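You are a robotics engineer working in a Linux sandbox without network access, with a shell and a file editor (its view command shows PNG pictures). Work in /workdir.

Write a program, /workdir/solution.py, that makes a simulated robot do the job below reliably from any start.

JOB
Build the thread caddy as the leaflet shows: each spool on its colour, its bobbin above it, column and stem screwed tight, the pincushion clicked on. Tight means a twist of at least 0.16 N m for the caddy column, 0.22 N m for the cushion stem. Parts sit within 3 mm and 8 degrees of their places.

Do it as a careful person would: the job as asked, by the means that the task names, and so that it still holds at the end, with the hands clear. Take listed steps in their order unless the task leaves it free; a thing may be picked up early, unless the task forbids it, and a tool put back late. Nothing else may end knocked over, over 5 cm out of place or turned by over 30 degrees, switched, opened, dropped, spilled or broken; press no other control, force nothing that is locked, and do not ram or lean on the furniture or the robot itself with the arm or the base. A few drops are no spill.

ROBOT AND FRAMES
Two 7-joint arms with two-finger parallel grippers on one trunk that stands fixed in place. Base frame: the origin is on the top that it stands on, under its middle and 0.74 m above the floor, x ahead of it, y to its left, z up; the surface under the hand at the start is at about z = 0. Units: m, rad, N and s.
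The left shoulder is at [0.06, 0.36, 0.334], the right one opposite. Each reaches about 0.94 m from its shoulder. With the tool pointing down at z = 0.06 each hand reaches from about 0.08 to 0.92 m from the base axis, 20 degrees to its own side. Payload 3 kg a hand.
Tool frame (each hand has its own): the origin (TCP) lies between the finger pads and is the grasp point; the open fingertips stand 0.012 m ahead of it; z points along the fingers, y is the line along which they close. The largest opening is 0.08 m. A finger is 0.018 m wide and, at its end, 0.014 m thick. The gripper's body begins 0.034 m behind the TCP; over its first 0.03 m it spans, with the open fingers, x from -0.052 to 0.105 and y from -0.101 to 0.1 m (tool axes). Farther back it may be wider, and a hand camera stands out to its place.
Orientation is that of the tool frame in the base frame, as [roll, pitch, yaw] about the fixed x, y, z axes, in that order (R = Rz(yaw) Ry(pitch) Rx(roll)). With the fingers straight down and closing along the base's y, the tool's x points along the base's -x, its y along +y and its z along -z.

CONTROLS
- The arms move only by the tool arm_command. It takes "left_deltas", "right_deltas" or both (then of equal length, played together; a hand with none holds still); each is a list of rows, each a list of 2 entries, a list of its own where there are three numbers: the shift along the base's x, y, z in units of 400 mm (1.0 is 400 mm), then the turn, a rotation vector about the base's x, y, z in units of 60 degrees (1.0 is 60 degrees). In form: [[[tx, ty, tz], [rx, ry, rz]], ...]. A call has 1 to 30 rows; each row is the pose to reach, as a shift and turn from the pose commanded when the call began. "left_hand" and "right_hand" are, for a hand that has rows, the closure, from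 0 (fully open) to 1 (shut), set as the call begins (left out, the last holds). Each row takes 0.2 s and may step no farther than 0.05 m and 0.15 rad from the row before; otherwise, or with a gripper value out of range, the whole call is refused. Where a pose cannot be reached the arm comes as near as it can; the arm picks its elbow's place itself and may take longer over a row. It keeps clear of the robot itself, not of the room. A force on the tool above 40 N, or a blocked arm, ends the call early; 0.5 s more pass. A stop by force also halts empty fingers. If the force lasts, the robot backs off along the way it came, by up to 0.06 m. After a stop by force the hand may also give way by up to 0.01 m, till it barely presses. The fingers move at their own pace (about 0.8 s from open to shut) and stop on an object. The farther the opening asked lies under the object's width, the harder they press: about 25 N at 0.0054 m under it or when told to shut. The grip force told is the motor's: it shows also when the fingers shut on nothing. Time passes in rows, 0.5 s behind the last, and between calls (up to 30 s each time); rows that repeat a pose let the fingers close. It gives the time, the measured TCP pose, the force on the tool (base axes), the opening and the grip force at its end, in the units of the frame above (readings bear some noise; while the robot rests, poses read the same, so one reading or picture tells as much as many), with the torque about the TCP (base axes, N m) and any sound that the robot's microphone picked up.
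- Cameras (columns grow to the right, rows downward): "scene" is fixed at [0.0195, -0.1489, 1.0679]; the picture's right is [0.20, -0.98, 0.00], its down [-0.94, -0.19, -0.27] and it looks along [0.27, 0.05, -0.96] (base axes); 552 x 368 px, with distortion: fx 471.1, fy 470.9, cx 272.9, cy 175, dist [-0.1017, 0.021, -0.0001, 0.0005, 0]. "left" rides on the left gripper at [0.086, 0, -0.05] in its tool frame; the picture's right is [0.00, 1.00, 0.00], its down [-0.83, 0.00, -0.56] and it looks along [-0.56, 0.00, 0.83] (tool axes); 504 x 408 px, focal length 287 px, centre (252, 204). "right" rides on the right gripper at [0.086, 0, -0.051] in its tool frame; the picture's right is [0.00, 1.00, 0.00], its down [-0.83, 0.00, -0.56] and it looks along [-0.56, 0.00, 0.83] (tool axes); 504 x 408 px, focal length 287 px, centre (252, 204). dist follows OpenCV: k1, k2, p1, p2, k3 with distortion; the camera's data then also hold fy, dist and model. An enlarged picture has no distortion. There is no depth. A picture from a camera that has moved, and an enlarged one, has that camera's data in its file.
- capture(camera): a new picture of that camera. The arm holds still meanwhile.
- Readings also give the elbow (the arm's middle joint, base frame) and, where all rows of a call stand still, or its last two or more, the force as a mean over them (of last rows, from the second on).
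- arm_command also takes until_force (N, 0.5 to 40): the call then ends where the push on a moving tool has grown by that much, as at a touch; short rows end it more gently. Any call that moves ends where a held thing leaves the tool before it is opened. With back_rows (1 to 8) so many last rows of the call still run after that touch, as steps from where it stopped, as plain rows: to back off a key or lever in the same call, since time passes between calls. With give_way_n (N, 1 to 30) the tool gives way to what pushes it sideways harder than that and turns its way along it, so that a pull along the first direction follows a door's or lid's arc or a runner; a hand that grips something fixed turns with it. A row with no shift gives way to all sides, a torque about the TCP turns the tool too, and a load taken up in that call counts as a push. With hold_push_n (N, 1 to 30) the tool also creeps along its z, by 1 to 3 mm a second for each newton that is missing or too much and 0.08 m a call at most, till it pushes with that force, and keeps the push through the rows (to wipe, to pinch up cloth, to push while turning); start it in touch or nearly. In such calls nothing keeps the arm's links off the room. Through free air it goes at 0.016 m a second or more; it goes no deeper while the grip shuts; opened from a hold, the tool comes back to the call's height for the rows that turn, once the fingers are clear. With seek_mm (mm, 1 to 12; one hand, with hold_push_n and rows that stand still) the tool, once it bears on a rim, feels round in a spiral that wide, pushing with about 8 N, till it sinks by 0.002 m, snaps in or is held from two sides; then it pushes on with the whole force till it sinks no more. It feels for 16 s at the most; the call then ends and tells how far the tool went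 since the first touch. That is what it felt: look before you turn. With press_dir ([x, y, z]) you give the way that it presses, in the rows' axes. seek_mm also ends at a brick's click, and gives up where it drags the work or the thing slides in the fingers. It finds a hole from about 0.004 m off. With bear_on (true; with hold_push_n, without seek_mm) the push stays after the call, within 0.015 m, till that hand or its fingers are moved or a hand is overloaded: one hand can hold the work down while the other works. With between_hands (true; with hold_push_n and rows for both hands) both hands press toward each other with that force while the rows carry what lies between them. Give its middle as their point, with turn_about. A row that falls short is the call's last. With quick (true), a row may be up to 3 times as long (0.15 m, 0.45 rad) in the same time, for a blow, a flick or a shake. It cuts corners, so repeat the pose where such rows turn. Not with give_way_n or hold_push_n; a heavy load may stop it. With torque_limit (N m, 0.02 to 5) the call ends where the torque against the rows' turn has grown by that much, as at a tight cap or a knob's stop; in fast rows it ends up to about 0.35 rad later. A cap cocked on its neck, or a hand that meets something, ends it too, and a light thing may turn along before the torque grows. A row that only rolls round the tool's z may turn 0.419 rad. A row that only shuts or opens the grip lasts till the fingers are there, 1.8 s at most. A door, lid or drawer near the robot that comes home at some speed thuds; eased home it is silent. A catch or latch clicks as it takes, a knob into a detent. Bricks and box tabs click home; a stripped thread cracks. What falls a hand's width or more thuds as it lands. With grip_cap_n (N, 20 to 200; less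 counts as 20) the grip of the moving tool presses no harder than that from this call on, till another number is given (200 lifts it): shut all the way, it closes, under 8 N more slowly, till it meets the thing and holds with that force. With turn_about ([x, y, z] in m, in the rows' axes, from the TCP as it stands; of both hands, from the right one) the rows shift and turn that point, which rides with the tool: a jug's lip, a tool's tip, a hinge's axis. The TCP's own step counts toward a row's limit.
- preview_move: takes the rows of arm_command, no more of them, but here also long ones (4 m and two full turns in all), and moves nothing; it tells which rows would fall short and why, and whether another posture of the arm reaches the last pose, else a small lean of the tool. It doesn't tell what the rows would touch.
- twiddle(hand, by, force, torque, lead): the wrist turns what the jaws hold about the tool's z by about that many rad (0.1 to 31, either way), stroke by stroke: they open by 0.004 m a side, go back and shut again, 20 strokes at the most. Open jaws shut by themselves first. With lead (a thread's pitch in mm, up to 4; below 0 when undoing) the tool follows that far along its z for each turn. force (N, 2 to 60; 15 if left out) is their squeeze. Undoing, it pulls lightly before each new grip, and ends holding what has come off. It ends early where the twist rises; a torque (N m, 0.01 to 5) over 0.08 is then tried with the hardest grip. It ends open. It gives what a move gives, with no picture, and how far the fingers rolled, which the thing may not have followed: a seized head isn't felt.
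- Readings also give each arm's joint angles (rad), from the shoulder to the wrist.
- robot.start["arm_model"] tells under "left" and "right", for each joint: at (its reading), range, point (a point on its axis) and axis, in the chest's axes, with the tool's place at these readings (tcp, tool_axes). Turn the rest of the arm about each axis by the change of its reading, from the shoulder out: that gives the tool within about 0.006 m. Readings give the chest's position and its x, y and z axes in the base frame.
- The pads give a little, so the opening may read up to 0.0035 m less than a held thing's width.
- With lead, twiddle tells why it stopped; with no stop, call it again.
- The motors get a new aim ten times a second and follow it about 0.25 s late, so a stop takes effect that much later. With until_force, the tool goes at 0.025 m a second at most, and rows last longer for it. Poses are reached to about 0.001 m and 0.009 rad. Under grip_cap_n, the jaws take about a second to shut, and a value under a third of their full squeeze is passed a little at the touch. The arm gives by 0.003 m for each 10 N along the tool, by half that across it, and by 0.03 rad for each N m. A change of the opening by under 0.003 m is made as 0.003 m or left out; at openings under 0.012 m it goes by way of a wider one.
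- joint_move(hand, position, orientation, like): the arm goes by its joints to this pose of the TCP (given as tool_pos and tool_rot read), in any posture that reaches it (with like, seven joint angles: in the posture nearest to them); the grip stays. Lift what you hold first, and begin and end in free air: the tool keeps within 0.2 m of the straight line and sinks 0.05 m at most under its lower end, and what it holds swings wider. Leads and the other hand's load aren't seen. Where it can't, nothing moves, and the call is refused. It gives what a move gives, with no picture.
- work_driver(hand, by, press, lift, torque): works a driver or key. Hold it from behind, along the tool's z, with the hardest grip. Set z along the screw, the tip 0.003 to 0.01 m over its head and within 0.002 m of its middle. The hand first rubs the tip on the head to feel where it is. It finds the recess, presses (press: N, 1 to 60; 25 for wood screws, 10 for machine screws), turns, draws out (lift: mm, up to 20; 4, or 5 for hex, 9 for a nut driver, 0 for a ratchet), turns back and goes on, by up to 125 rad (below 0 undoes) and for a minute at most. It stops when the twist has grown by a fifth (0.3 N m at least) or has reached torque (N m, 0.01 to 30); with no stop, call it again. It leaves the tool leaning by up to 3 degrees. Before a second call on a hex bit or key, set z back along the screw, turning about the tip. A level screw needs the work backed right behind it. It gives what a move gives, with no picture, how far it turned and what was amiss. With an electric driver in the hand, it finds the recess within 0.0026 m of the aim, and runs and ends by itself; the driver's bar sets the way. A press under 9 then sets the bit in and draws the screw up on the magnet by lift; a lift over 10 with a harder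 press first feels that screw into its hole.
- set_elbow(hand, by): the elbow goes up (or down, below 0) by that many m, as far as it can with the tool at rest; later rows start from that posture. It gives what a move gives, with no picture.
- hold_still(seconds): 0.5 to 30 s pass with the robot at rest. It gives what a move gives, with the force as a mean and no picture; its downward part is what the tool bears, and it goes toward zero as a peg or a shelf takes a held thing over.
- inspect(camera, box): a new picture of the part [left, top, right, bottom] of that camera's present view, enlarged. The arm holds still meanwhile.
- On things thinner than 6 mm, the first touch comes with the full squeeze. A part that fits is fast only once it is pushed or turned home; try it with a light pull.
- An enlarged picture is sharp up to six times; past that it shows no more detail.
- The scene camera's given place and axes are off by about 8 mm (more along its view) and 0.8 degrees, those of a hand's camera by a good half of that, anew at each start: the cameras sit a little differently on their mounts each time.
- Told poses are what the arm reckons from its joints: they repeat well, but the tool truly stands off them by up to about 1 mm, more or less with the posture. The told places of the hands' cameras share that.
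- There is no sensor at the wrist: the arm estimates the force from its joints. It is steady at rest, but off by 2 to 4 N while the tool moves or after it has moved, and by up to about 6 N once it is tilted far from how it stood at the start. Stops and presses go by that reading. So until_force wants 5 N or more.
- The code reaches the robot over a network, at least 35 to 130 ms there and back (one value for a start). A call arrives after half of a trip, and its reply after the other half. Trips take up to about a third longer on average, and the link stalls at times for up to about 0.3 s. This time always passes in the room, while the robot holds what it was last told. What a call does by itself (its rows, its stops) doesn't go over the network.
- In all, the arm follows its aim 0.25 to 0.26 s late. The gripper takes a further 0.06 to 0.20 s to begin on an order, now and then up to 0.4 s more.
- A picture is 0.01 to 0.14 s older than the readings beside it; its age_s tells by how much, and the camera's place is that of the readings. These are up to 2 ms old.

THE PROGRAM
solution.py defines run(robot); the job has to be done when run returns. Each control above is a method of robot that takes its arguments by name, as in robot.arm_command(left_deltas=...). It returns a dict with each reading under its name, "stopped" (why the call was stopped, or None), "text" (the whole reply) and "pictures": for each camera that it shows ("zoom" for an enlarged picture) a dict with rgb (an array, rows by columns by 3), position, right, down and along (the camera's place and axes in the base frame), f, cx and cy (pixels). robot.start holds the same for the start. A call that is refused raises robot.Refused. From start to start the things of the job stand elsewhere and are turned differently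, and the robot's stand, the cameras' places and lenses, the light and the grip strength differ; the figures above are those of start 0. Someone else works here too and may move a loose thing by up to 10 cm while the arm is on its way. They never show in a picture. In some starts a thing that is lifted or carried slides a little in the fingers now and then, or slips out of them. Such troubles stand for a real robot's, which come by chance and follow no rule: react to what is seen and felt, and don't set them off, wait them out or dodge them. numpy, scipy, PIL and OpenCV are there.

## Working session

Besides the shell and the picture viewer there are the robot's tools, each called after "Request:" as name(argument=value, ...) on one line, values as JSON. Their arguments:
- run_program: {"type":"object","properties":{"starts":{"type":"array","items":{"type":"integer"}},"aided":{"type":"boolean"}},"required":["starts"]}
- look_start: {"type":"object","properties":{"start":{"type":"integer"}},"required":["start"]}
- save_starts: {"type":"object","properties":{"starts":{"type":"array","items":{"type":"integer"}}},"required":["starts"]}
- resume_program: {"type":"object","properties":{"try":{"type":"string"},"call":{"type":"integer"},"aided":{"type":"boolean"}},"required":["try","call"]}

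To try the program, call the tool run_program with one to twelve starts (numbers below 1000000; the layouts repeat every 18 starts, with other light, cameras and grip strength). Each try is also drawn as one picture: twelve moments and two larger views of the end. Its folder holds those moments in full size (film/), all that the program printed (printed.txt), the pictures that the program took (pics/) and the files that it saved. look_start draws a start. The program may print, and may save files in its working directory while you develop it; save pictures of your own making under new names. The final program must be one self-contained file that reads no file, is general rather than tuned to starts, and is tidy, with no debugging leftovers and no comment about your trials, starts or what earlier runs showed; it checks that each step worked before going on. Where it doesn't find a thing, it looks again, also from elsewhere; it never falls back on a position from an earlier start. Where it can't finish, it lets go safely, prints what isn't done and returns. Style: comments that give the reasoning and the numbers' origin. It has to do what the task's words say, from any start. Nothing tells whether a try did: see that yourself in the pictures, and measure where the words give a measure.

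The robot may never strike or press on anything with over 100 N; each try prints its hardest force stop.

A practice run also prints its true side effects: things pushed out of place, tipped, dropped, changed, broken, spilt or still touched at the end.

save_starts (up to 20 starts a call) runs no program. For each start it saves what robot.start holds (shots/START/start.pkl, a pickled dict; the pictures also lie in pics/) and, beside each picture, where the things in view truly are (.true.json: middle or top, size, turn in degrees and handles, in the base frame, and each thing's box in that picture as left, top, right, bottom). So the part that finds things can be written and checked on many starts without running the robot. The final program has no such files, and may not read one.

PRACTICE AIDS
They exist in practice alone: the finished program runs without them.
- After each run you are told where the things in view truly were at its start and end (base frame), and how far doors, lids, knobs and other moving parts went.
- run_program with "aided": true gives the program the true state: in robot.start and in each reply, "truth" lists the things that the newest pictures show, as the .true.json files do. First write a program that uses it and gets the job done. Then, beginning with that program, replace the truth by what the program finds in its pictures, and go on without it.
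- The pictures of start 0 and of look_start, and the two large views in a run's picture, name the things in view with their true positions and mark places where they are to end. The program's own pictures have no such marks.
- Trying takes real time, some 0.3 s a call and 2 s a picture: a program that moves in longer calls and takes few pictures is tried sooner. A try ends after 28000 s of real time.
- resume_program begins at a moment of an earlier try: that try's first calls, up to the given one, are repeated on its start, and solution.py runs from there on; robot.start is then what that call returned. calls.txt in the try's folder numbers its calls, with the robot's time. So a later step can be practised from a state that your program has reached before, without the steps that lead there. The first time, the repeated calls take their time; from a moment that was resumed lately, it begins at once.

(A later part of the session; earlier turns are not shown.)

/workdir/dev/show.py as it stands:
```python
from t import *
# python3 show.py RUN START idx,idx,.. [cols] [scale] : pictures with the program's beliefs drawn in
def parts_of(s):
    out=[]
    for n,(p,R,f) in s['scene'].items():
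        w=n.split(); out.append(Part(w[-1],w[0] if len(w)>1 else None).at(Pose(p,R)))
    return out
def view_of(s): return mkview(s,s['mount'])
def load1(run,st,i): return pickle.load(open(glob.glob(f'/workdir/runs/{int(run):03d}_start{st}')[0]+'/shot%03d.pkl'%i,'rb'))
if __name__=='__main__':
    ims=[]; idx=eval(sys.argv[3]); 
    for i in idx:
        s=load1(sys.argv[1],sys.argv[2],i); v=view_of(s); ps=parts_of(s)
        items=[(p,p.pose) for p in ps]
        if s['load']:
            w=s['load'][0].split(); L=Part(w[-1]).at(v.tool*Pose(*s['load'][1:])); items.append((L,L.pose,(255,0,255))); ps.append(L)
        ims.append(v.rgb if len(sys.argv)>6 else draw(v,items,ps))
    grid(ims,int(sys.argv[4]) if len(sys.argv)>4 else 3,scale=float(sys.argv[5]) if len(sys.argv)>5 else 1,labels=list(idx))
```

Request:
run_program(starts=[80,81,75,77,84,85,86,87,90,92,94,99])

```text
start 80: the program ran to its end; ended at 1263 s after 708 calls; force stops 0; side effects: none; picture: runs/037_start80/film.png
truly, at the start (base frame, m): caddy tier middle [0.362, -0.19, 0.043], turned -85.0 degrees; silk spool middle [0.261, -0.079, 0.029], turned -85.0 degrees; silk bobbin middle [0.279, 0.256, 0.01], turned -130.0 degrees; silk spool middle [0.413, 0.271, 0.029], turned -92.0 degrees; silk bobbin middle [0.263, -0.16, 0.01], turned 44.0 degrees; silk spool middle [0.343, 0.426, 0.029], turned -92.0 degrees; silk spool middle [0.338, 0.27, 0.029], turned -92.0 degrees; silk bobbin middle [0.206, -0.082, 0.01], turned -85.0 degrees; silk spool middle [0.32, -0.071, 0.029], turned -85.0 degrees; silk bobbin middle [0.243, 0.433, 0.01], turned -92.0 degrees; silk spool middle [0.34, 0.348, 0.029], turned -92.0 degrees; silk bobbin middle [0.246, -0.121, 0.01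], turned -179.0 degrees; silk spool middle [0.29, 0.399, 0.029], turned -92.0 degrees; silk bobbin middle [0.233, 0.311, 0.01], turned -121.0 degrees; silk spool middle [0.285, 0.328, 0.029], turned 54.0 degrees; silk bobbin middle [0.236, 0.379, 0.01], turned -92.0 degrees
truly, at the end (base frame, m): caddy tier middle [0.273, 0.089, 0.149], turned -93.0 degrees; silk spool middle [0.221, 0.091, 0.047], turned 54.0 degrees; silk bobbin middle [0.221, 0.091, 0.078], turned 118.0 degrees; silk spool middle [0.255, 0.04, 0.047], turned 156.0 degrees; silk spool middle [0.315, 0.057, 0.047], turned -43.0 degrees; silk spool middle [0.317, 0.119, 0.047], turned 137.0 degrees; silk bobbin middle [0.317, 0.119, 0.078], turned 41.0 degrees; silk spool middle [0.259, 0.141, 0.047], turned -167.0 degrees; silk bobbin middle [0.258, 0.14, 0.078], turned -123.0 degrees; silk spool middle [0.229, 0.091, 0.145], turned 56.0 degrees; silk bobbin middle [0.228, 0.091, 0.176], turned -70.0 degrees; silk spool middle [0.294, 0.049, 0.145], turned -132.0 degrees; silk bobbin middle [0.294, 0.049, 0.176], turned 177.0 degrees; silk spool middle [0.297, 0.126, 0.145], turned 64.0 degrees; silk bobbin middle [0.297, 0.127, 0.176], turned -15.0 degrees; caddy column middle [0.273, 0.089, 0.083], turned -129.0 degrees
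The caddy is built.

start 81: the program ran to its end; ended at 1613 s after 848 calls; force stops 0; side effects: none; picture: runs/037_start81/film.png
truly, at the start (base frame, m): caddy tier middle [0.438, -0.274, 0.043], turned -84.0 degrees; silk spool middle [0.317, -0.168, 0.029], turned 33.0 degrees; silk bobbin middle [0.246, 0.245, 0.01], turned -84.0 degrees; silk spool middle [0.425, 0.212, 0.029], turned -84.0 degrees; silk bobbin middle [0.264, -0.222, 0.01], turned -30.0 degrees; silk spool middle [0.336, 0.357, 0.029], turned -84.0 degrees; silk bobbin middle [0.178, -0.35, 0.006], turned -82.0 degrees; silk spool middle [0.351, 0.202, 0.029], turned -84.0 degrees; silk bobbin middle [0.264, -0.162, 0.01], turned -100.0 degrees; silk spool middle [0.396, -0.155, 0.029], turned -84.0 degrees; silk bobbin middle [0.236, 0.352, 0.01], turned -84.0 degrees; silk spool middle [0.343, 0.28, 0.029], turned -84.0 degrees; silk bobbin middle [0.279, -0.275, 0.01], turned -68.0 degrees; silk spool middle [0.287, 0.324, 0.029], turned -84.0 degrees; silk spool middle [0.294, 0.257, 0.029], turned -46.0 degrees; silk bobbin middle [0.236, 0.297, 0.01], turned -84.0 degrees
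truly, at the end (base frame, m): caddy tier middle [0.309, 0.016, 0.149], turned -82.0 degrees; silk spool middle [0.256, 0.01, 0.047], turned 40.0 degrees; silk bobbin middle [0.257, 0.01, 0.078], turned 52.0 degrees; silk spool middle [0.297, -0.037, 0.047], turned 162.0 degrees; silk bobbin middle [0.297, -0.037, 0.078], turned 73.0 degrees; silk spool middle [0.354, -0.012, 0.047], turned -32.0 degrees; silk bobbin middle [0.355, -0.012, 0.078], turned -137.0 degrees; silk spool middle [0.349, 0.05, 0.047], turned 152.0 degrees; silk spool middle [0.288, 0.064, 0.047], turned -159.0 degrees; silk bobbin middle [0.288, 0.064, 0.078], turned -118.0 degrees; silk spool middle [0.265, 0.01, 0.145], turned 63.0 degrees; silk bobbin middle [0.265, 0.009, 0.176], turned 143.0 degrees; silk spool middle [0.337, -0.02, 0.145], turned 54.0 degrees; silk bobbin middle [0.337, -0.019, 0.176], turned 92.0 degrees; silk spool middle [0.326, 0.057, 0.145], turned 151.0 degrees; silk bobbin middle [0.326, 0.057, 0.176], turned -26.0 degrees
yellow spool: the right arm was stopped: stopped in row 4 (right hand): the held thing left the tool; the commanded pose is now the measured one
yellow spool: the yellow spool is not where it was
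yellow bobbin: the left arm would fall short
yellow bobbin: the left arm would fall short
yellow bobbin: the left arm would fall short
yellow bobbin: the left arm would fall short
yellow bobbin: the left arm would fall short
The caddy is built.

start 75: the program ran to its end; ended at 1341 s after 772 calls; force stops 0; side effects: none; picture: runs/037_start75/film.png
truly, at the start (base frame, m): caddy tier middle [0.361, -0.217, 0.043], turned -97.0 degrees; silk spool middle [0.287, -0.087, 0.029], turned -97.0 degrees; silk bobbin middle [0.33, 0.33, 0.01], turned 86.0 degrees; silk spool middle [0.455, 0.26, 0.029], turned -97.0 degrees; silk bobbin middle [0.256, -0.172, 0.01], turned -179.0 degrees; silk spool middle [0.399, 0.421, 0.029], turned -97.0 degrees; silk bobbin middle [0.157, -0.222, 0.006], turned 26.0 degrees; silk spool middle [0.38, 0.266, 0.029], turned -97.0 degrees; silk bobbin middle [0.246, -0.067, 0.01], turned -75.0 degrees; silk spool middle [0.346, -0.093, 0.029], turned -97.0 degrees; silk bobbin middle [0.3, 0.437, 0.01], turned -97.0 degrees; silk spool middle [0.389, 0.343, 0.029], turned -97.0 degrees; silk bobbin middle [0.208, -0.15, 0.01], turned -86.0 degrees; silk spool middle [0.344, 0.399, 0.029], turned -97.0 degrees; silk bobbin middle [0.288, 0.289, 0.01], turned -83.0 degrees; silk spool middle [0.336, 0.289, 0.029], turned 76.0 degrees
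truly, at the end (base frame, m): caddy tier middle [0.299, 0.092, 0.149], turned -96.0 degrees; silk spool middle [0.247, 0.099, 0.047], turned 35.0 degrees; silk bobbin middle [0.247, 0.099, 0.078], turned 68.0 degrees; silk spool middle [0.276, 0.044, 0.047], turned 142.0 degrees; silk spool middle [0.338, 0.055, 0.047], turned 140.0 degrees; silk spool middle [0.346, 0.117, 0.047], turned 135.0 degrees; silk bobbin middle [0.346, 0.116, 0.078], turned 76.0 degrees; silk spool middle [0.29, 0.144, 0.047], turned -154.0 degrees; silk bobbin middle [0.29, 0.144, 0.078], turned 35.0 degrees; silk spool middle [0.255, 0.097, 0.145], turned 77.0 degrees; silk bobbin middle [0.255, 0.097, 0.176], turned -82.0 degrees; silk spool middle [0.318, 0.051, 0.145], turned -112.0 degrees; silk bobbin middle [0.317, 0.051, 0.176], turned -169.0 degrees; silk spool middle [0.326, 0.128, 0.145], turned 56.0 degrees; silk bobbin middle [0.326, 0.129, 0.176], turned -34.0 degrees; caddy column middle [0.299, 0.092, 0.083], turned 97.0 degrees
teal spool: the right arm was stopped: stopped in row 4 (right hand): the held thing left the tool; the commanded pose is now the measured one
The caddy is built.

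start 77: the program ran to its end; ended at 1254 s after 715 calls; force stops 0; side effects: none; picture: runs/037_start77/film.png
truly, at the start (base frame, m): caddy tier middle [0.389, -0.234, 0.043], turned -104.0 degrees; silk spool middle [0.297, -0.203, 0.029], turned 137.0 degrees; silk bobbin middle [0.28, 0.316, 0.01], turned -92.0 degrees; silk spool middle [0.453, 0.259, 0.029], turned -92.0 degrees; silk bobbin middle [0.32, -0.09, 0.01], turned -151.0 degrees; silk spool middle [0.384, 0.415, 0.029], turned -92.0 degrees; silk bobbin middle [0.218, -0.309, 0.006], turned 82.0 degrees; silk spool middle [0.378, 0.259, 0.029], turned -92.0 degrees; silk bobbin middle [0.279, -0.08, 0.01], turned -104.0 degrees; silk spool middle [0.39, -0.108, 0.029], turned -104.0 degrees; silk bobbin middle [0.259, 0.376, 0.01], turned -5.0 degrees; silk spool middle [0.381, 0.337, 0.029], turned -92.0 degrees; silk bobbin middle [0.282, -0.127, 0.01], turned 51.0 degrees; silk spool middle [0.301, 0.4, 0.029], turned 98.0 degrees; silk bobbin middle [0.278, 0.261, 0.01], turned -92.0 degrees; silk spool middle [0.329, 0.272, 0.029], turned 23.0 degrees
truly, at the end (base frame, m): caddy tier middle [0.311, 0.079, 0.149], turned -92.0 degrees; silk spool middle [0.258, 0.081, 0.047], turned 103.0 degrees; silk bobbin middle [0.258, 0.081, 0.078], turned -65.0 degrees; silk spool middle [0.293, 0.03, 0.047], turned 155.0 degrees; silk spool middle [0.352, 0.046, 0.047], turned -4.0 degrees; silk spool middle [0.356, 0.109, 0.047], turned 136.0 degrees; silk bobbin middle [0.355, 0.109, 0.078], turned 5.0 degrees; silk spool middle [0.297, 0.13, 0.047], turned -165.0 degrees; silk bobbin middle [0.296, 0.131, 0.078], turned 62.0 degrees; silk spool middle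 [0.266, 0.081, 0.145], turned 86.0 degrees; silk bobbin middle [0.265, 0.081, 0.176], turned -171.0 degrees; silk spool middle [0.332, 0.04, 0.145], turned 166.0 degrees; silk bobbin middle [0.332, 0.04, 0.176], turned 166.0 degrees; silk spool middle [0.334, 0.117, 0.145], turned -10.0 degrees; silk bobbin middle [0.334, 0.117, 0.176], turned 17.0 degrees; caddy column middle [0.311, 0.079, 0.083], turned 66.0 degrees
teal bobbin: the right arm would fall short
The caddy is built.

start 84: the program ran to its end; ended at 1376 s after 763 calls; force stops 0; side effects: none; picture: runs/037_start84/film.png
truly, at the start (base frame, m): caddy tier middle [0.369, -0.217, 0.043], turned -96.0 degrees; silk spool middle [0.291, -0.089, 0.029], turned -96.0 degrees; silk bobbin middle [0.282, 0.329, 0.01], turned -96.0 degrees; silk spool middle [0.452, 0.262, 0.029], turned -96.0 degrees; silk bobbin middle [0.275, -0.192, 0.01], turned 1.0 degrees; silk spool middle [0.392, 0.422, 0.029], turned -96.0 degrees; silk spool middle [0.377, 0.266, 0.029], turned -96.0 degrees; silk bobbin middle [0.226, -0.104, 0.01], turned -1.0 degrees; silk spool middle [0.351, -0.093, 0.029], turned -96.0 degrees; silk bobbin middle [0.293, 0.435, 0.01], turned -96.0 degrees; silk spool middle [0.384, 0.344, 0.029], turned -96.0 degrees; silk bobbin middle [0.224, -0.148, 0.01], turned 66.0 degrees; silk spool middle [0.34, 0.365, 0.029], turned -117.0 degrees; silk bobbin middle [0.313, 0.255, 0.01], turned 46.0 degrees; silk spool middle [0.25, 0.274, 0.029], turned -51.0 degrees; silk bobbin middle [0.283, 0.382, 0.01], turned -96.0 degrees
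truly, at the end (base frame, m): caddy tier middle [0.299, 0.091, 0.149], turned -92.0 degrees; silk spool middle [0.247, 0.097, 0.047], turned 39.0 degrees; silk bobbin middle [0.247, 0.097, 0.078], turned -150.0 degrees; silk spool middle [0.278, 0.042, 0.047], turned 128.0 degrees; silk bobbin middle [0.278, 0.043, 0.078], turned 85.0 degrees; silk spool middle [0.339, 0.056, 0.047], turned 150.0 degrees; silk spool middle [0.345, 0.117, 0.047], turned -133.0 degrees; silk bobbin middle [0.345, 0.118, 0.078], turned -98.0 degrees; silk spool middle [0.288, 0.143, 0.047], turned -175.0 degrees; silk bobbin middle [0.288, 0.142, 0.078], turned 47.0 degrees; silk spool middle [0.255, 0.093, 0.145], turned 73.0 degrees; silk bobbin middle [0.254, 0.092, 0.176], turned 73.0 degrees; silk spool middle [0.32, 0.051, 0.145], turned -151.0 degrees; silk bobbin middle [0.32, 0.051, 0.176], turned -98.0 degrees; silk spool middle [0.323, 0.129, 0.145], turned -167.0 degrees; silk bobbin middle [0.323, 0.129, 0.176], turned -27.0 degrees
stem: the stem is not where it was
The caddy is built.

start 85: the program ran to its end; ended at 1244 s after 693 calls; force stops 0; side effects: none; picture: runs/037_start85/film.png
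truly, at the start (base frame, m): caddy tier middle [0.385, -0.3, 0.043], turned -90.0 degrees; silk spool middle [0.286, -0.277, 0.029], turned -107.0 degrees; silk bobbin middle [0.285, 0.167, 0.01], turned -5.0 degrees; silk spool middle [0.424, 0.185, 0.029], turned -90.0 degrees; silk bobbin middle [0.241, -0.233, 0.01], turned -90.0 degrees; silk spool middle [0.35, 0.339, 0.029], turned -90.0 degrees; silk bobbin middle [0.218, -0.356, 0.01], turned 55.0 degrees; silk spool middle [0.349, 0.183, 0.029], turned -90.0 degrees; silk bobbin middle [0.254, -0.199, 0.01], turned -12.0 degrees; silk spool middle [0.356, -0.177, 0.029], turned -90.0 degrees; silk bobbin middle [0.25, 0.343, 0.01], turned -90.0 degrees; silk spool middle [0.349, 0.261, 0.029], turned -90.0 degrees; silk bobbin middle [0.29, -0.167, 0.01], turned 96.0 degrees; silk spool middle [0.298, 0.311, 0.029], turned -90.0 degrees; silk bobbin middle [0.249, 0.181, 0.01], turned -90.0 degrees; silk spool middle [0.297, 0.216, 0.029], turned -90.0 degrees
truly, at the end (base frame, m): caddy tier middle [0.287, 0.001, 0.149], turned -91.0 degrees; silk spool middle [0.234, 0.001, 0.047], turned -86.0 degrees; silk bobbin middle [0.235, 0.002, 0.078], turned 36.0 degrees; silk spool middle [0.271, -0.049, 0.047], turned 153.0 degrees; silk spool middle [0.33, -0.031, 0.047], turned -161.0 degrees; silk spool middle [0.331, 0.032, 0.047], turned 140.0 degrees; silk spool middle [0.271, 0.052, 0.047], turned -109.0 degrees; silk bobbin middle [0.272, 0.052, 0.078], turned -141.0 degrees; silk spool middle [0.242, 0.002, 0.145], turned 58.0 degrees; silk bobbin middle [0.242, 0.002, 0.176], turned 6.0 degrees; silk spool middle [0.309, -0.038, 0.145], turned 45.0 degrees; silk bobbin middle [0.309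, -0.038, 0.176], turned 78.0 degrees; silk spool middle [0.31, 0.04, 0.145], turned 108.0 degrees; silk bobbin middle [0.31, 0.04, 0.176], turned 33.0 degrees; caddy column middle [0.287, 0.001, 0.083], turned 80.0 degrees; cushion stem middle [0.287, 0.001, 0.179], turned 118.0 degrees
The caddy is built.

start 86: the program ran to its end; ended at 1184 s after 696 calls; force stops 0; side effects: none; picture: runs/037_start86/film.png
truly, at the start (base frame, m): caddy tier middle [0.402, -0.239, 0.043], turned -93.0 degrees; silk spool middle [0.288, -0.131, 0.029], turned 157.0 degrees; silk bobbin middle [0.265, 0.305, 0.01], turned -28.0 degrees; silk spool middle [0.466, 0.244, 0.029], turned -94.0 degrees; silk bobbin middle [0.24, -0.181, 0.01], turned -53.0 degrees; silk spool middle [0.402, 0.402, 0.029], turned -94.0 degrees; silk bobbin middle [0.116, -0.207, 0.006], turned -1.0 degrees; silk spool middle [0.391, 0.246, 0.029], turned -94.0 degrees; silk bobbin middle [0.246, -0.092, 0.01], turned -75.0 degrees; silk spool middle [0.378, -0.116, 0.029], turned -93.0 degrees; silk bobbin middle [0.341, 0.325, 0.01], turned 114.0 degrees; silk spool middle [0.396, 0.324, 0.029], turned -94.0 degrees; silk bobbin middle [0.297, -0.199, 0.01], turned -133.0 degrees; silk spool middle [0.283, 0.409, 0.029], turned -131.0 degrees; silk bobbin middle [0.291, 0.251, 0.01], turned -94.0 degrees; silk spool middle [0.342, 0.282, 0.029], turned -94.0 degrees
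truly, at the end (base frame, m): caddy tier middle [0.319, 0.068, 0.149], turned -93.0 degrees; silk spool middle [0.266, 0.072, 0.047], turned -85.0 degrees; silk bobbin middle [0.266, 0.072, 0.078], turned -9.0 degrees; silk spool middle [0.299, 0.02, 0.047], turned 161.0 degrees; silk spool middle [0.36, 0.034, 0.047], turned 141.0 degrees; silk spool middle [0.364, 0.096, 0.047], turned 141.0 degrees; silk bobbin middle [0.306, 0.12, 0.078], turned 51.0 degrees; silk spool middle [0.274, 0.071, 0.145], turned 63.0 degrees; silk bobbin middle [0.275, 0.071, 0.176], turned 66.0 degrees; silk spool middle [0.34, 0.028, 0.145], turned -164.0 degrees; silk bobbin middle [0.34, 0.029, 0.176], turned -108.0 degrees; silk spool middle [0.344, 0.106, 0.145], turned 98.0 degrees; silk bobbin middle [0.344, 0.106, 0.176], turned -37.0 degrees; caddy column middle [0.319, 0.068, 0.083], turned -6.0 degrees; cushion stem middle [0.319, 0.068, 0.179], turned -133.0 degrees; pincushion middle [0.319, 0.068, 0.231], turned -117.0 degrees
The caddy is built.

start 87: the program ran to its end; ended at 1310 s after 723 calls; force stops 0; side effects: none; picture: runs/037_start87/film.png
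truly, at the start (base frame, m): caddy tier middle [0.414, -0.146, 0.043], turned -89.0 degrees; silk spool middle [0.309, -0.036, 0.029], turned 165.0 degrees; silk bobbin middle [0.294, 0.397, 0.01], turned -63.0 degrees; silk spool middle [0.485, 0.306, 0.029], turned -101.0 degrees; silk bobbin middle [0.286, -0.088, 0.01], turned 45.0 degrees; silk spool middle [0.439, 0.47, 0.029], turned -101.0 degrees; silk bobbin middle [0.131, -0.16, 0.006], turned 141.0 degrees; silk spool middle [0.411, 0.317, 0.029], turned -101.0 degrees; silk bobbin middle [0.267, -0.026, 0.01], turned -89.0 degrees; silk spool middle [0.382, -0.024, 0.029], turned -89.0 degrees; silk bobbin middle [0.34, 0.479, 0.01], turned 87.0 degrees; silk spool middle [0.425, 0.393, 0.029], turned -101.0 degrees; silk bobbin middle [0.25, -0.134, 0.01], turned 165.0 degrees; silk spool middle [0.368, 0.42, 0.029], turned 170.0 degrees; silk bobbin middle [0.363, 0.311, 0.01], turned -33.0 degrees; silk spool middle [0.366, 0.358, 0.029], turned -101.0 degrees
truly, at the end (base frame, m): caddy tier middle [0.329, 0.143, 0.149], turned -96.0 degrees; silk spool middle [0.276, 0.149, 0.047], turned 48.0 degrees; silk bobbin middle [0.276, 0.15, 0.078], turned 51.0 degrees; silk spool middle [0.306, 0.095, 0.047], turned 162.0 degrees; silk spool middle [0.368, 0.107, 0.047], turned -38.0 degrees; silk spool middle [0.375, 0.169, 0.047], turned 135.0 degrees; silk bobbin middle [0.375, 0.169, 0.078], turned 175.0 degrees; silk spool middle [0.319, 0.195, 0.047], turned -166.0 degrees; silk bobbin middle [0.318, 0.195, 0.078], turned -25.0 degrees; silk spool middle [0.284, 0.148, 0.145], turned -125.0 degrees; silk bobbin middle [0.285, 0.147, 0.176], turned 160.0 degrees; silk spool middle [0.347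, 0.101, 0.145], turned 96.0 degrees; silk bobbin middle [0.347, 0.102, 0.176], turned -170.0 degrees; silk spool middle [0.356, 0.179, 0.145], turned 84.0 degrees; silk bobbin middle [0.356, 0.178, 0.176], turned -34.0 degrees; caddy column middle [0.329, 0.143, 0.083], turned 16.0 degrees
The caddy is built.

start 90: the program ran to its end; ended at 1350 s after 755 calls; force stops 0; side effects: none; picture: runs/037_start90/film.png
truly, at the start (base frame, m): caddy tier middle [0.383, -0.416, 0.043], turned -85.0 degrees; silk spool middle [0.283, -0.304, 0.029], turned -85.0 degrees; silk bobbin middle [0.179, 0.096, 0.01], turned -173.0 degrees; silk spool middle [0.369, 0.035, 0.029], turned -91.0 degrees; silk bobbin middle [0.281, -0.356, 0.01], turned 88.0 degrees; silk spool middle [0.296, 0.189, 0.029], turned -91.0 degrees; silk spool middle [0.294, 0.033, 0.029], turned -91.0 degrees; silk bobbin middle [0.234, -0.372, 0.01], turned 5.0 degrees; silk spool middle [0.343, -0.297, 0.029], turned -85.0 degrees; silk bobbin middle [0.196, 0.194, 0.01], turned -91.0 degrees; silk spool middle [0.295, 0.111, 0.029], turned -91.0 degrees; silk bobbin middle [0.292, -0.413, 0.01], turned 23.0 degrees; silk spool middle [0.25, 0.184, 0.029], turned -117.0 degrees; silk bobbin middle [0.194, 0.032, 0.01], turned -91.0 degrees; silk spool middle [0.247, 0.085, 0.029], turned -75.0 degrees; silk bobbin middle [0.19, 0.14, 0.01], turned -91.0 degrees
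truly, at the end (base frame, m): caddy tier middle [0.258, -0.125, 0.149], turned -86.0 degrees; silk spool middle [0.205, -0.13, 0.047], turned 52.0 degrees; silk bobbin middle [0.204, -0.13, 0.078], turned -161.0 degrees; silk spool middle [0.245, -0.177, 0.047], turned 135.0 degrees; silk spool middle [0.302, -0.153, 0.047], turned -135.0 degrees; silk spool middle [0.297, -0.091, 0.047], turned 153.0 degrees; silk spool middle [0.236, -0.077, 0.047], turned -111.0 degrees; silk bobbin middle [0.236, -0.076, 0.078], turned -151.0 degrees; silk spool middle [0.213, -0.128, 0.145], turned 113.0 degrees; silk bobbin middle [0.213, -0.128, 0.176], turned 129.0 degrees; silk spool middle [0.283, -0.162, 0.145], turned -154.0 degrees; silk bobbin middle [0.283, -0.163, 0.176], turned -106.0 degrees; silk spool middle [0.277, -0.085, 0.145], turned -48.0 degrees; silk bobbin middle [0.277, -0.084, 0.176], turned -25.0 degrees; cushion stem middle [0.257, -0.125, 0.179], turned 48.0 degrees; pincushion middle [0.257, -0.125, 0.231], turned 108.0 degrees
teal spool: the teal spool is not where it was
The caddy is built.

start 92: the program ran to its end; ended at 1921 s after 1107 calls; force stops 0; side effects: none; picture: runs/037_start92/film.png
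truly, at the start (base frame, m): caddy tier middle [0.446, -0.255, 0.043], turned -79.0 degrees; silk spool middle [0.346, -0.155, 0.029], turned 44.0 degrees; silk bobbin middle [0.262, 0.251, 0.01], turned -89.0 degrees; silk spool middle [0.438, 0.204, 0.029], turned -89.0 degrees; silk bobbin middle [0.337, -0.225, 0.01], turned 94.0 degrees; silk spool middle [0.36, 0.356, 0.029], turned -89.0 degrees; silk spool middle [0.363, 0.2, 0.029], turned -89.0 degrees; silk bobbin middle [0.281, -0.162, 0.01], turned -79.0 degrees; silk spool middle [0.394, -0.141, 0.029], turned -79.0 degrees; silk bobbin middle [0.249, 0.361, 0.01], turned -122.0 degrees; silk spool middle [0.362, 0.278, 0.029], turned -89.0 degrees; silk bobbin middle [0.323, -0.272, 0.01], turned -166.0 degrees; silk spool middle [0.309, 0.327, 0.029], turned -89.0 degrees; silk bobbin middle [0.263, 0.212, 0.01], turned 120.0 degrees; silk spool middle [0.31, 0.232, 0.029], turned -89.0 degrees; silk bobbin middle [0.256, 0.304, 0.01], turned -89.0 degrees
truly, at the end (base frame, m): caddy tier middle [0.313, 0.021, 0.149], turned -88.0 degrees; silk spool middle [0.26, 0.019, 0.047], turned -74.0 degrees; silk bobbin middle [0.26, 0.02, 0.078], turned -118.0 degrees; silk spool middle [0.297, -0.03, 0.047], turned 74.0 degrees; silk spool middle [0.357, -0.009, 0.047], turned -16.0 degrees; silk spool middle [0.355, 0.054, 0.047], turned 143.0 degrees; silk bobbin middle [0.355, 0.053, 0.078], turned 25.0 degrees; silk spool middle [0.295, 0.071, 0.047], turned -158.0 degrees; silk bobbin middle [0.296, 0.071, 0.078], turned -121.0 degrees; silk spool middle [0.268, 0.02, 0.145], turned 61.0 degrees; silk bobbin middle [0.269, 0.02, 0.176], turned 20.0 degrees; silk spool middle [0.337, -0.017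, 0.145], turned 50.0 degrees; silk bobbin middle [0.337, -0.017, 0.176], turned -14.0 degrees; silk spool middle [0.334, 0.061, 0.145], turned 104.0 degrees; silk bobbin middle [0.335, 0.061, 0.176], turned 163.0 degrees; caddy column middle [0.313, 0.021, 0.083], turned -135.0 degrees
orange spool: the right arm was stopped: stopped in row 4 (right hand): the held thing left the tool; the commanded pose is now the measured one
orange spool: the orange spool has been moved
orange spool: the orange spool does not find its pin
yellow bobbin: the left arm would fall short
pink bobbin: the pink bobbin is not where it was
The caddy is built.

start 94: the program ran to its end; ended at 1447 s after 827 calls; force stops 0; side effects: none; picture: runs/037_start94/film.png
truly, at the start (base frame, m): caddy tier middle [0.385, -0.035, 0.043], turned -84.0 degrees; silk spool middle [0.282, 0.074, 0.029], turned -84.0 degrees; silk bobbin middle [0.194, 0.485, 0.01], turned -88.0 degrees; silk spool middle [0.37, 0.441, 0.029], turned -88.0 degrees; silk bobbin middle [0.281, 0.024, 0.01], turned 1.0 degrees; silk spool middle [0.291, 0.592, 0.029], turned -88.0 degrees; silk spool middle [0.296, 0.436, 0.029], turned -88.0 degrees; silk bobbin middle [0.24, 0.007, 0.01], turned 5.0 degrees; silk spool middle [0.341, 0.083, 0.029], turned -84.0 degrees; silk bobbin middle [0.191, 0.592, 0.01], turned -88.0 degrees; silk spool middle [0.293, 0.514, 0.029], turned -88.0 degrees; silk bobbin middle [0.239, -0.041, 0.01], turned -84.0 degrees; silk spool middle [0.24, 0.562, 0.029], turned -88.0 degrees; silk bobbin middle [0.242, 0.413, 0.01], turned 52.0 degrees; silk spool middle [0.243, 0.467, 0.029], turned -88.0 degrees; silk bobbin middle [0.187, 0.538, 0.01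], turned -88.0 degrees
truly, at the end (base frame, m): caddy tier middle [0.252, 0.252, 0.149], turned -83.0 degrees; silk spool middle [0.199, 0.245, 0.047], turned 102.0 degrees; silk bobbin middle [0.2, 0.246, 0.078], turned -102.0 degrees; silk spool middle [0.242, 0.2, 0.047], turned -62.0 degrees; silk bobbin middle [0.242, 0.2, 0.078], turned -124.0 degrees; silk spool middle [0.298, 0.225, 0.047], turned -162.0 degrees; silk spool middle [0.291, 0.287, 0.047], turned 10.0 degrees; silk bobbin middle [0.292, 0.287, 0.078], turned -148.0 degrees; silk spool middle [0.23, 0.3, 0.047], turned -98.0 degrees; silk bobbin middle [0.231, 0.3, 0.078], turned 124.0 degrees; silk spool middle [0.208, 0.246, 0.145], turned 99.0 degrees; silk bobbin middle [0.207, 0.246, 0.176], turned -97.0 degrees; silk spool middle [0.279, 0.215, 0.145], turned 139.0 degrees; silk bobbin middle [0.279, 0.216, 0.176], turned -71.0 degrees; silk spool middle [0.27, 0.293, 0.145], turned 22.0 degrees; silk bobbin middle [0.27, 0.294, 0.176], turned -64.0 degrees
The caddy is built.

start 99: the program ran to its end; ended at 1330 s after 731 calls; force stops 0; side effects: none; picture: runs/037_start99/film.png
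truly, at the start (base frame, m): caddy tier middle [0.438, -0.274, 0.043], turned -84.0 degrees; silk spool middle [0.317, -0.168, 0.029], turned 33.0 degrees; silk bobbin middle [0.246, 0.245, 0.01], turned -84.0 degrees; silk spool middle [0.425, 0.212, 0.029], turned -84.0 degrees; silk bobbin middle [0.264, -0.222, 0.01], turned -30.0 degrees; silk spool middle [0.336, 0.357, 0.029], turned -84.0 degrees; silk bobbin middle [0.178, -0.35, 0.006], turned -82.0 degrees; silk spool middle [0.351, 0.202, 0.029], turned -84.0 degrees; silk bobbin middle [0.264, -0.162, 0.01], turned -100.0 degrees; silk spool middle [0.396, -0.155, 0.029], turned -84.0 degrees; silk bobbin middle [0.236, 0.352, 0.01], turned -84.0 degrees; silk spool middle [0.343, 0.28, 0.029], turned -84.0 degrees; silk bobbin middle [0.279, -0.275, 0.01], turned -68.0 degrees; silk spool middle [0.287, 0.324, 0.029], turned -84.0 degrees; silk bobbin middle [0.252, 0.19, 0.01], turned -84.0 degrees; silk spool middle [0.294, 0.257, 0.029], turned -46.0 degrees
truly, at the end (base frame, m): caddy tier middle [0.308, 0.015, 0.149], turned -83.0 degrees; silk spool middle [0.256, 0.01, 0.047], turned 14.0 degrees; silk bobbin middle [0.256, 0.01, 0.078], turned 60.0 degrees; silk spool middle [0.297, -0.037, 0.047], turned 160.0 degrees; silk bobbin middle [0.298, -0.037, 0.078], turned 93.0 degrees; silk spool middle [0.355, -0.012, 0.047], turned -8.0 degrees; silk bobbin middle [0.355, -0.012, 0.078], turned -137.0 degrees; silk spool middle [0.348, 0.05, 0.047], turned 150.0 degrees; silk spool middle [0.288, 0.064, 0.047], turned -158.0 degrees; silk bobbin middle [0.288, 0.064, 0.078], turned -140.0 degrees; silk spool middle [0.264, 0.011, 0.145], turned 62.0 degrees; silk bobbin middle [0.264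, 0.009, 0.176], turned -71.0 degrees; silk spool middle [0.336, -0.02, 0.145], turned 51.0 degrees; silk bobbin middle [0.336, -0.021, 0.176], turned 91.0 degrees; silk spool middle [0.326, 0.056, 0.145], turned 150.0 degrees; silk bobbin middle [0.326, 0.056, 0.176], turned -29.0 degrees
yellow bobbin: the left arm would fall short
yellow bobbin: the left arm would fall short
yellow bobbin: the left arm would fall short
The caddy is built.
```

```bash
cd /workdir; ls; ls runs | tail -15
```

```text
dev
pics
runs
shots
solution.py
src
start0
tmp
036_start83
036_start88
036_start89
037_start75
037_start77
037_start80
037_start81
037_start84
037_start85
037_start86
037_start87
037_start90
037_start92
037_start94
037_start99
Roundabout (random-tree) route planner added; trace updated; dev/m1.py replays close looks, dev/r1.py restore(run,st,shot) restores a state.
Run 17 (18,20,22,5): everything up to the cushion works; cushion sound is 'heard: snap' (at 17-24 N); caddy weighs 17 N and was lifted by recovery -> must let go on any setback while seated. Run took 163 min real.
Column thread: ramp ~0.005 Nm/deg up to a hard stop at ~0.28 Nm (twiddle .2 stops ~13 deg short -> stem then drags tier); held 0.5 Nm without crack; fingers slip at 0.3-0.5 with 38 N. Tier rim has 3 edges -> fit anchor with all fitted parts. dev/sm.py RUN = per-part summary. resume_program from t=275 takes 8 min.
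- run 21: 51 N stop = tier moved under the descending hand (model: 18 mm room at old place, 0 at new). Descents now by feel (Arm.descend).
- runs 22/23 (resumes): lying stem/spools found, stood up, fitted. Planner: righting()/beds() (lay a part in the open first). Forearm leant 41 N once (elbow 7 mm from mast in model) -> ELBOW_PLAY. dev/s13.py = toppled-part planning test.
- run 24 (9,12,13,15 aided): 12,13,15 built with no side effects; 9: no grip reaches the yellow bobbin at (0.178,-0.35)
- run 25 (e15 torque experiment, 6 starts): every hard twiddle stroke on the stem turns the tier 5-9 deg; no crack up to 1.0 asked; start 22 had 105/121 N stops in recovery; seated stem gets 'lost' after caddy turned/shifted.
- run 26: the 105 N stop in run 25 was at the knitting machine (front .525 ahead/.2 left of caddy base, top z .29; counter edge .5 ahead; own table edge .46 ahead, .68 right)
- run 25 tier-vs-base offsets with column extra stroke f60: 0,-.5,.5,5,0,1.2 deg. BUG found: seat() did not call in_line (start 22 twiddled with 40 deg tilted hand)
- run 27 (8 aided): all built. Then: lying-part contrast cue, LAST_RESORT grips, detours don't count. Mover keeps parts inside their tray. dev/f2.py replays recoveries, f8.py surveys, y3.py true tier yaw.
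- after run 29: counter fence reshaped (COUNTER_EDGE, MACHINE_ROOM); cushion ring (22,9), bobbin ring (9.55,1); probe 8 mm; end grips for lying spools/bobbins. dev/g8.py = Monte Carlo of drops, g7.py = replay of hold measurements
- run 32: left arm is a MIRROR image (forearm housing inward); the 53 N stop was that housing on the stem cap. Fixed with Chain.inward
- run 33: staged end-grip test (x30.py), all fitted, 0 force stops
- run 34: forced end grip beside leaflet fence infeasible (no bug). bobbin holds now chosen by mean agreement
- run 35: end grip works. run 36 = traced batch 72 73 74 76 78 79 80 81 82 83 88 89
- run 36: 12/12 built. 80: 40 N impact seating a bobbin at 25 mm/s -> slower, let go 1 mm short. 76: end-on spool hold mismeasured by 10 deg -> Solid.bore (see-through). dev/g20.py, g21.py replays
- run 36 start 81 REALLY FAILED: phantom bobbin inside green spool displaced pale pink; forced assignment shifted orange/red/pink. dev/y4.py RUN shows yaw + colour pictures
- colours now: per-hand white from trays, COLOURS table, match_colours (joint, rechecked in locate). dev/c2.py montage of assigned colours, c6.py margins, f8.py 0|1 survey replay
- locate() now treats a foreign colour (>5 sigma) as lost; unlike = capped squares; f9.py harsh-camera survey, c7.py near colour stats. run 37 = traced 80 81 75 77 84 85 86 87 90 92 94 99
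```

```bash
cd /workdir/dev; cat y4.py; OMP_NUM_THREADS=1 timeout 500 python3 y4.py 37
```

```text
# tier yaw against base yaw from the logs; last close pictures of lower and upper levels
from show import *
import re
run=int(sys.argv[1]); ims=[]; lab=[]
for d in sorted(glob.glob(f'../runs/{run:03d}_start*')):
    L=open(d+'/log.txt').read().split('\n'); st=int(d.split('start')[1]); Y={}; shots={}
    for i,l in enumerate(L):
        if l.startswith('===='): part=l[6:]
        if l.startswith('  ANCHOR'): Y.setdefault(part,[]).append(float(re.search(r'yaw (\S+)\]',l).group(1)))
        if l.startswith(('  SEAT','  ANCHOR')): shots[part]=int(re.search(r'shot (\d+)',L[i-1]).group(1))
    m=lambda names: np.median(sum((Y.get(n,[]) for n in names),[]))
    b0=m(['teal spool','green spool','yellow spool']); b=m(['orange bobbin','red bobbin','yellow bobbin']); t=m(['stem']); t2=m([c+k for c in('pink','purple','blue') for k in(' spool',' bobbin')])
    print(st,'base %.1f..%.1f tier before stem %+.1f after %+.1f'%(b0,b,t-b,t2-b),'rolled',[round(float(x),1) for x in re.findall(r'rolled: (\S+)','\n'.join(L))])
    for p in('red bobbin','blue bobbin'):
        if p in shots: ims.append(load1(run,st,shots[p]-1)['rgb']); lab.append(st)
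grid(ims,6,scale=.5,labels=lab)
75 base -7.1..-7.1 tier before stem -0.4 after +0.5 rolled [16.1, 8.6, 0.0, 16.6, 8.4, 0.0]
77 base -2.0..-2.2 tier before stem -0.4 after +0.8 rolled [16.1, 8.6, 0.0, 15.9, 8.6, 0.0]
80 base -1.7..-1.8 tier before stem +0.6 after -0.9 rolled [19.4, 5.4, 0.0, 20.1, 5.0, 0.0]
81 base 5.5..5.4 tier before stem +0.7 after +2.5 rolled [16.4, 8.6, 0.0, 16.4, 8.6, 0.0]
84 base -5.6..-5.8 tier before stem +0.0 after +3.4 rolled [15.7, 8.6, 0.0, 19.9, 5.4, 0.0]
85 base -0.4..-0.2 tier before stem -0.5 after -0.5 rolled [16.9, 7.9, 0.0, 16.4, 8.8, 0.0]
86 base -3.9..-3.9 tier before stem -0.3 after +0.7 rolled [15.7, 8.6, 0.3, 19.9, 5.0, 0.0]
87 base -6.9..-7.1 tier before stem +0.1 after +0.9 rolled [17.8, 6.8, 0.0, 18.0, 7.2, 0.0]
90 base 4.8..4.6 tier before stem +0.1 after -0.6 rolled [19.4, 5.4, 0.0, 19.0, 5.6, 0.0]
92 base 3.6..3.0 tier before stem +0.9 after -0.8 rolled [19.5, 5.4, 0.0, 20.2, 5.0, 0.0]
94 base 6.3..6.3 tier before stem +0.4 after +0.7 rolled [18.7, 6.8, 0.0, 19.9, 5.1, 0.0]
99 base 5.7..5.7 tier before stem +0.8 after +1.1 rolled [19.0, 5.3, 0.0, 18.2, 6.8, 0.0]
```

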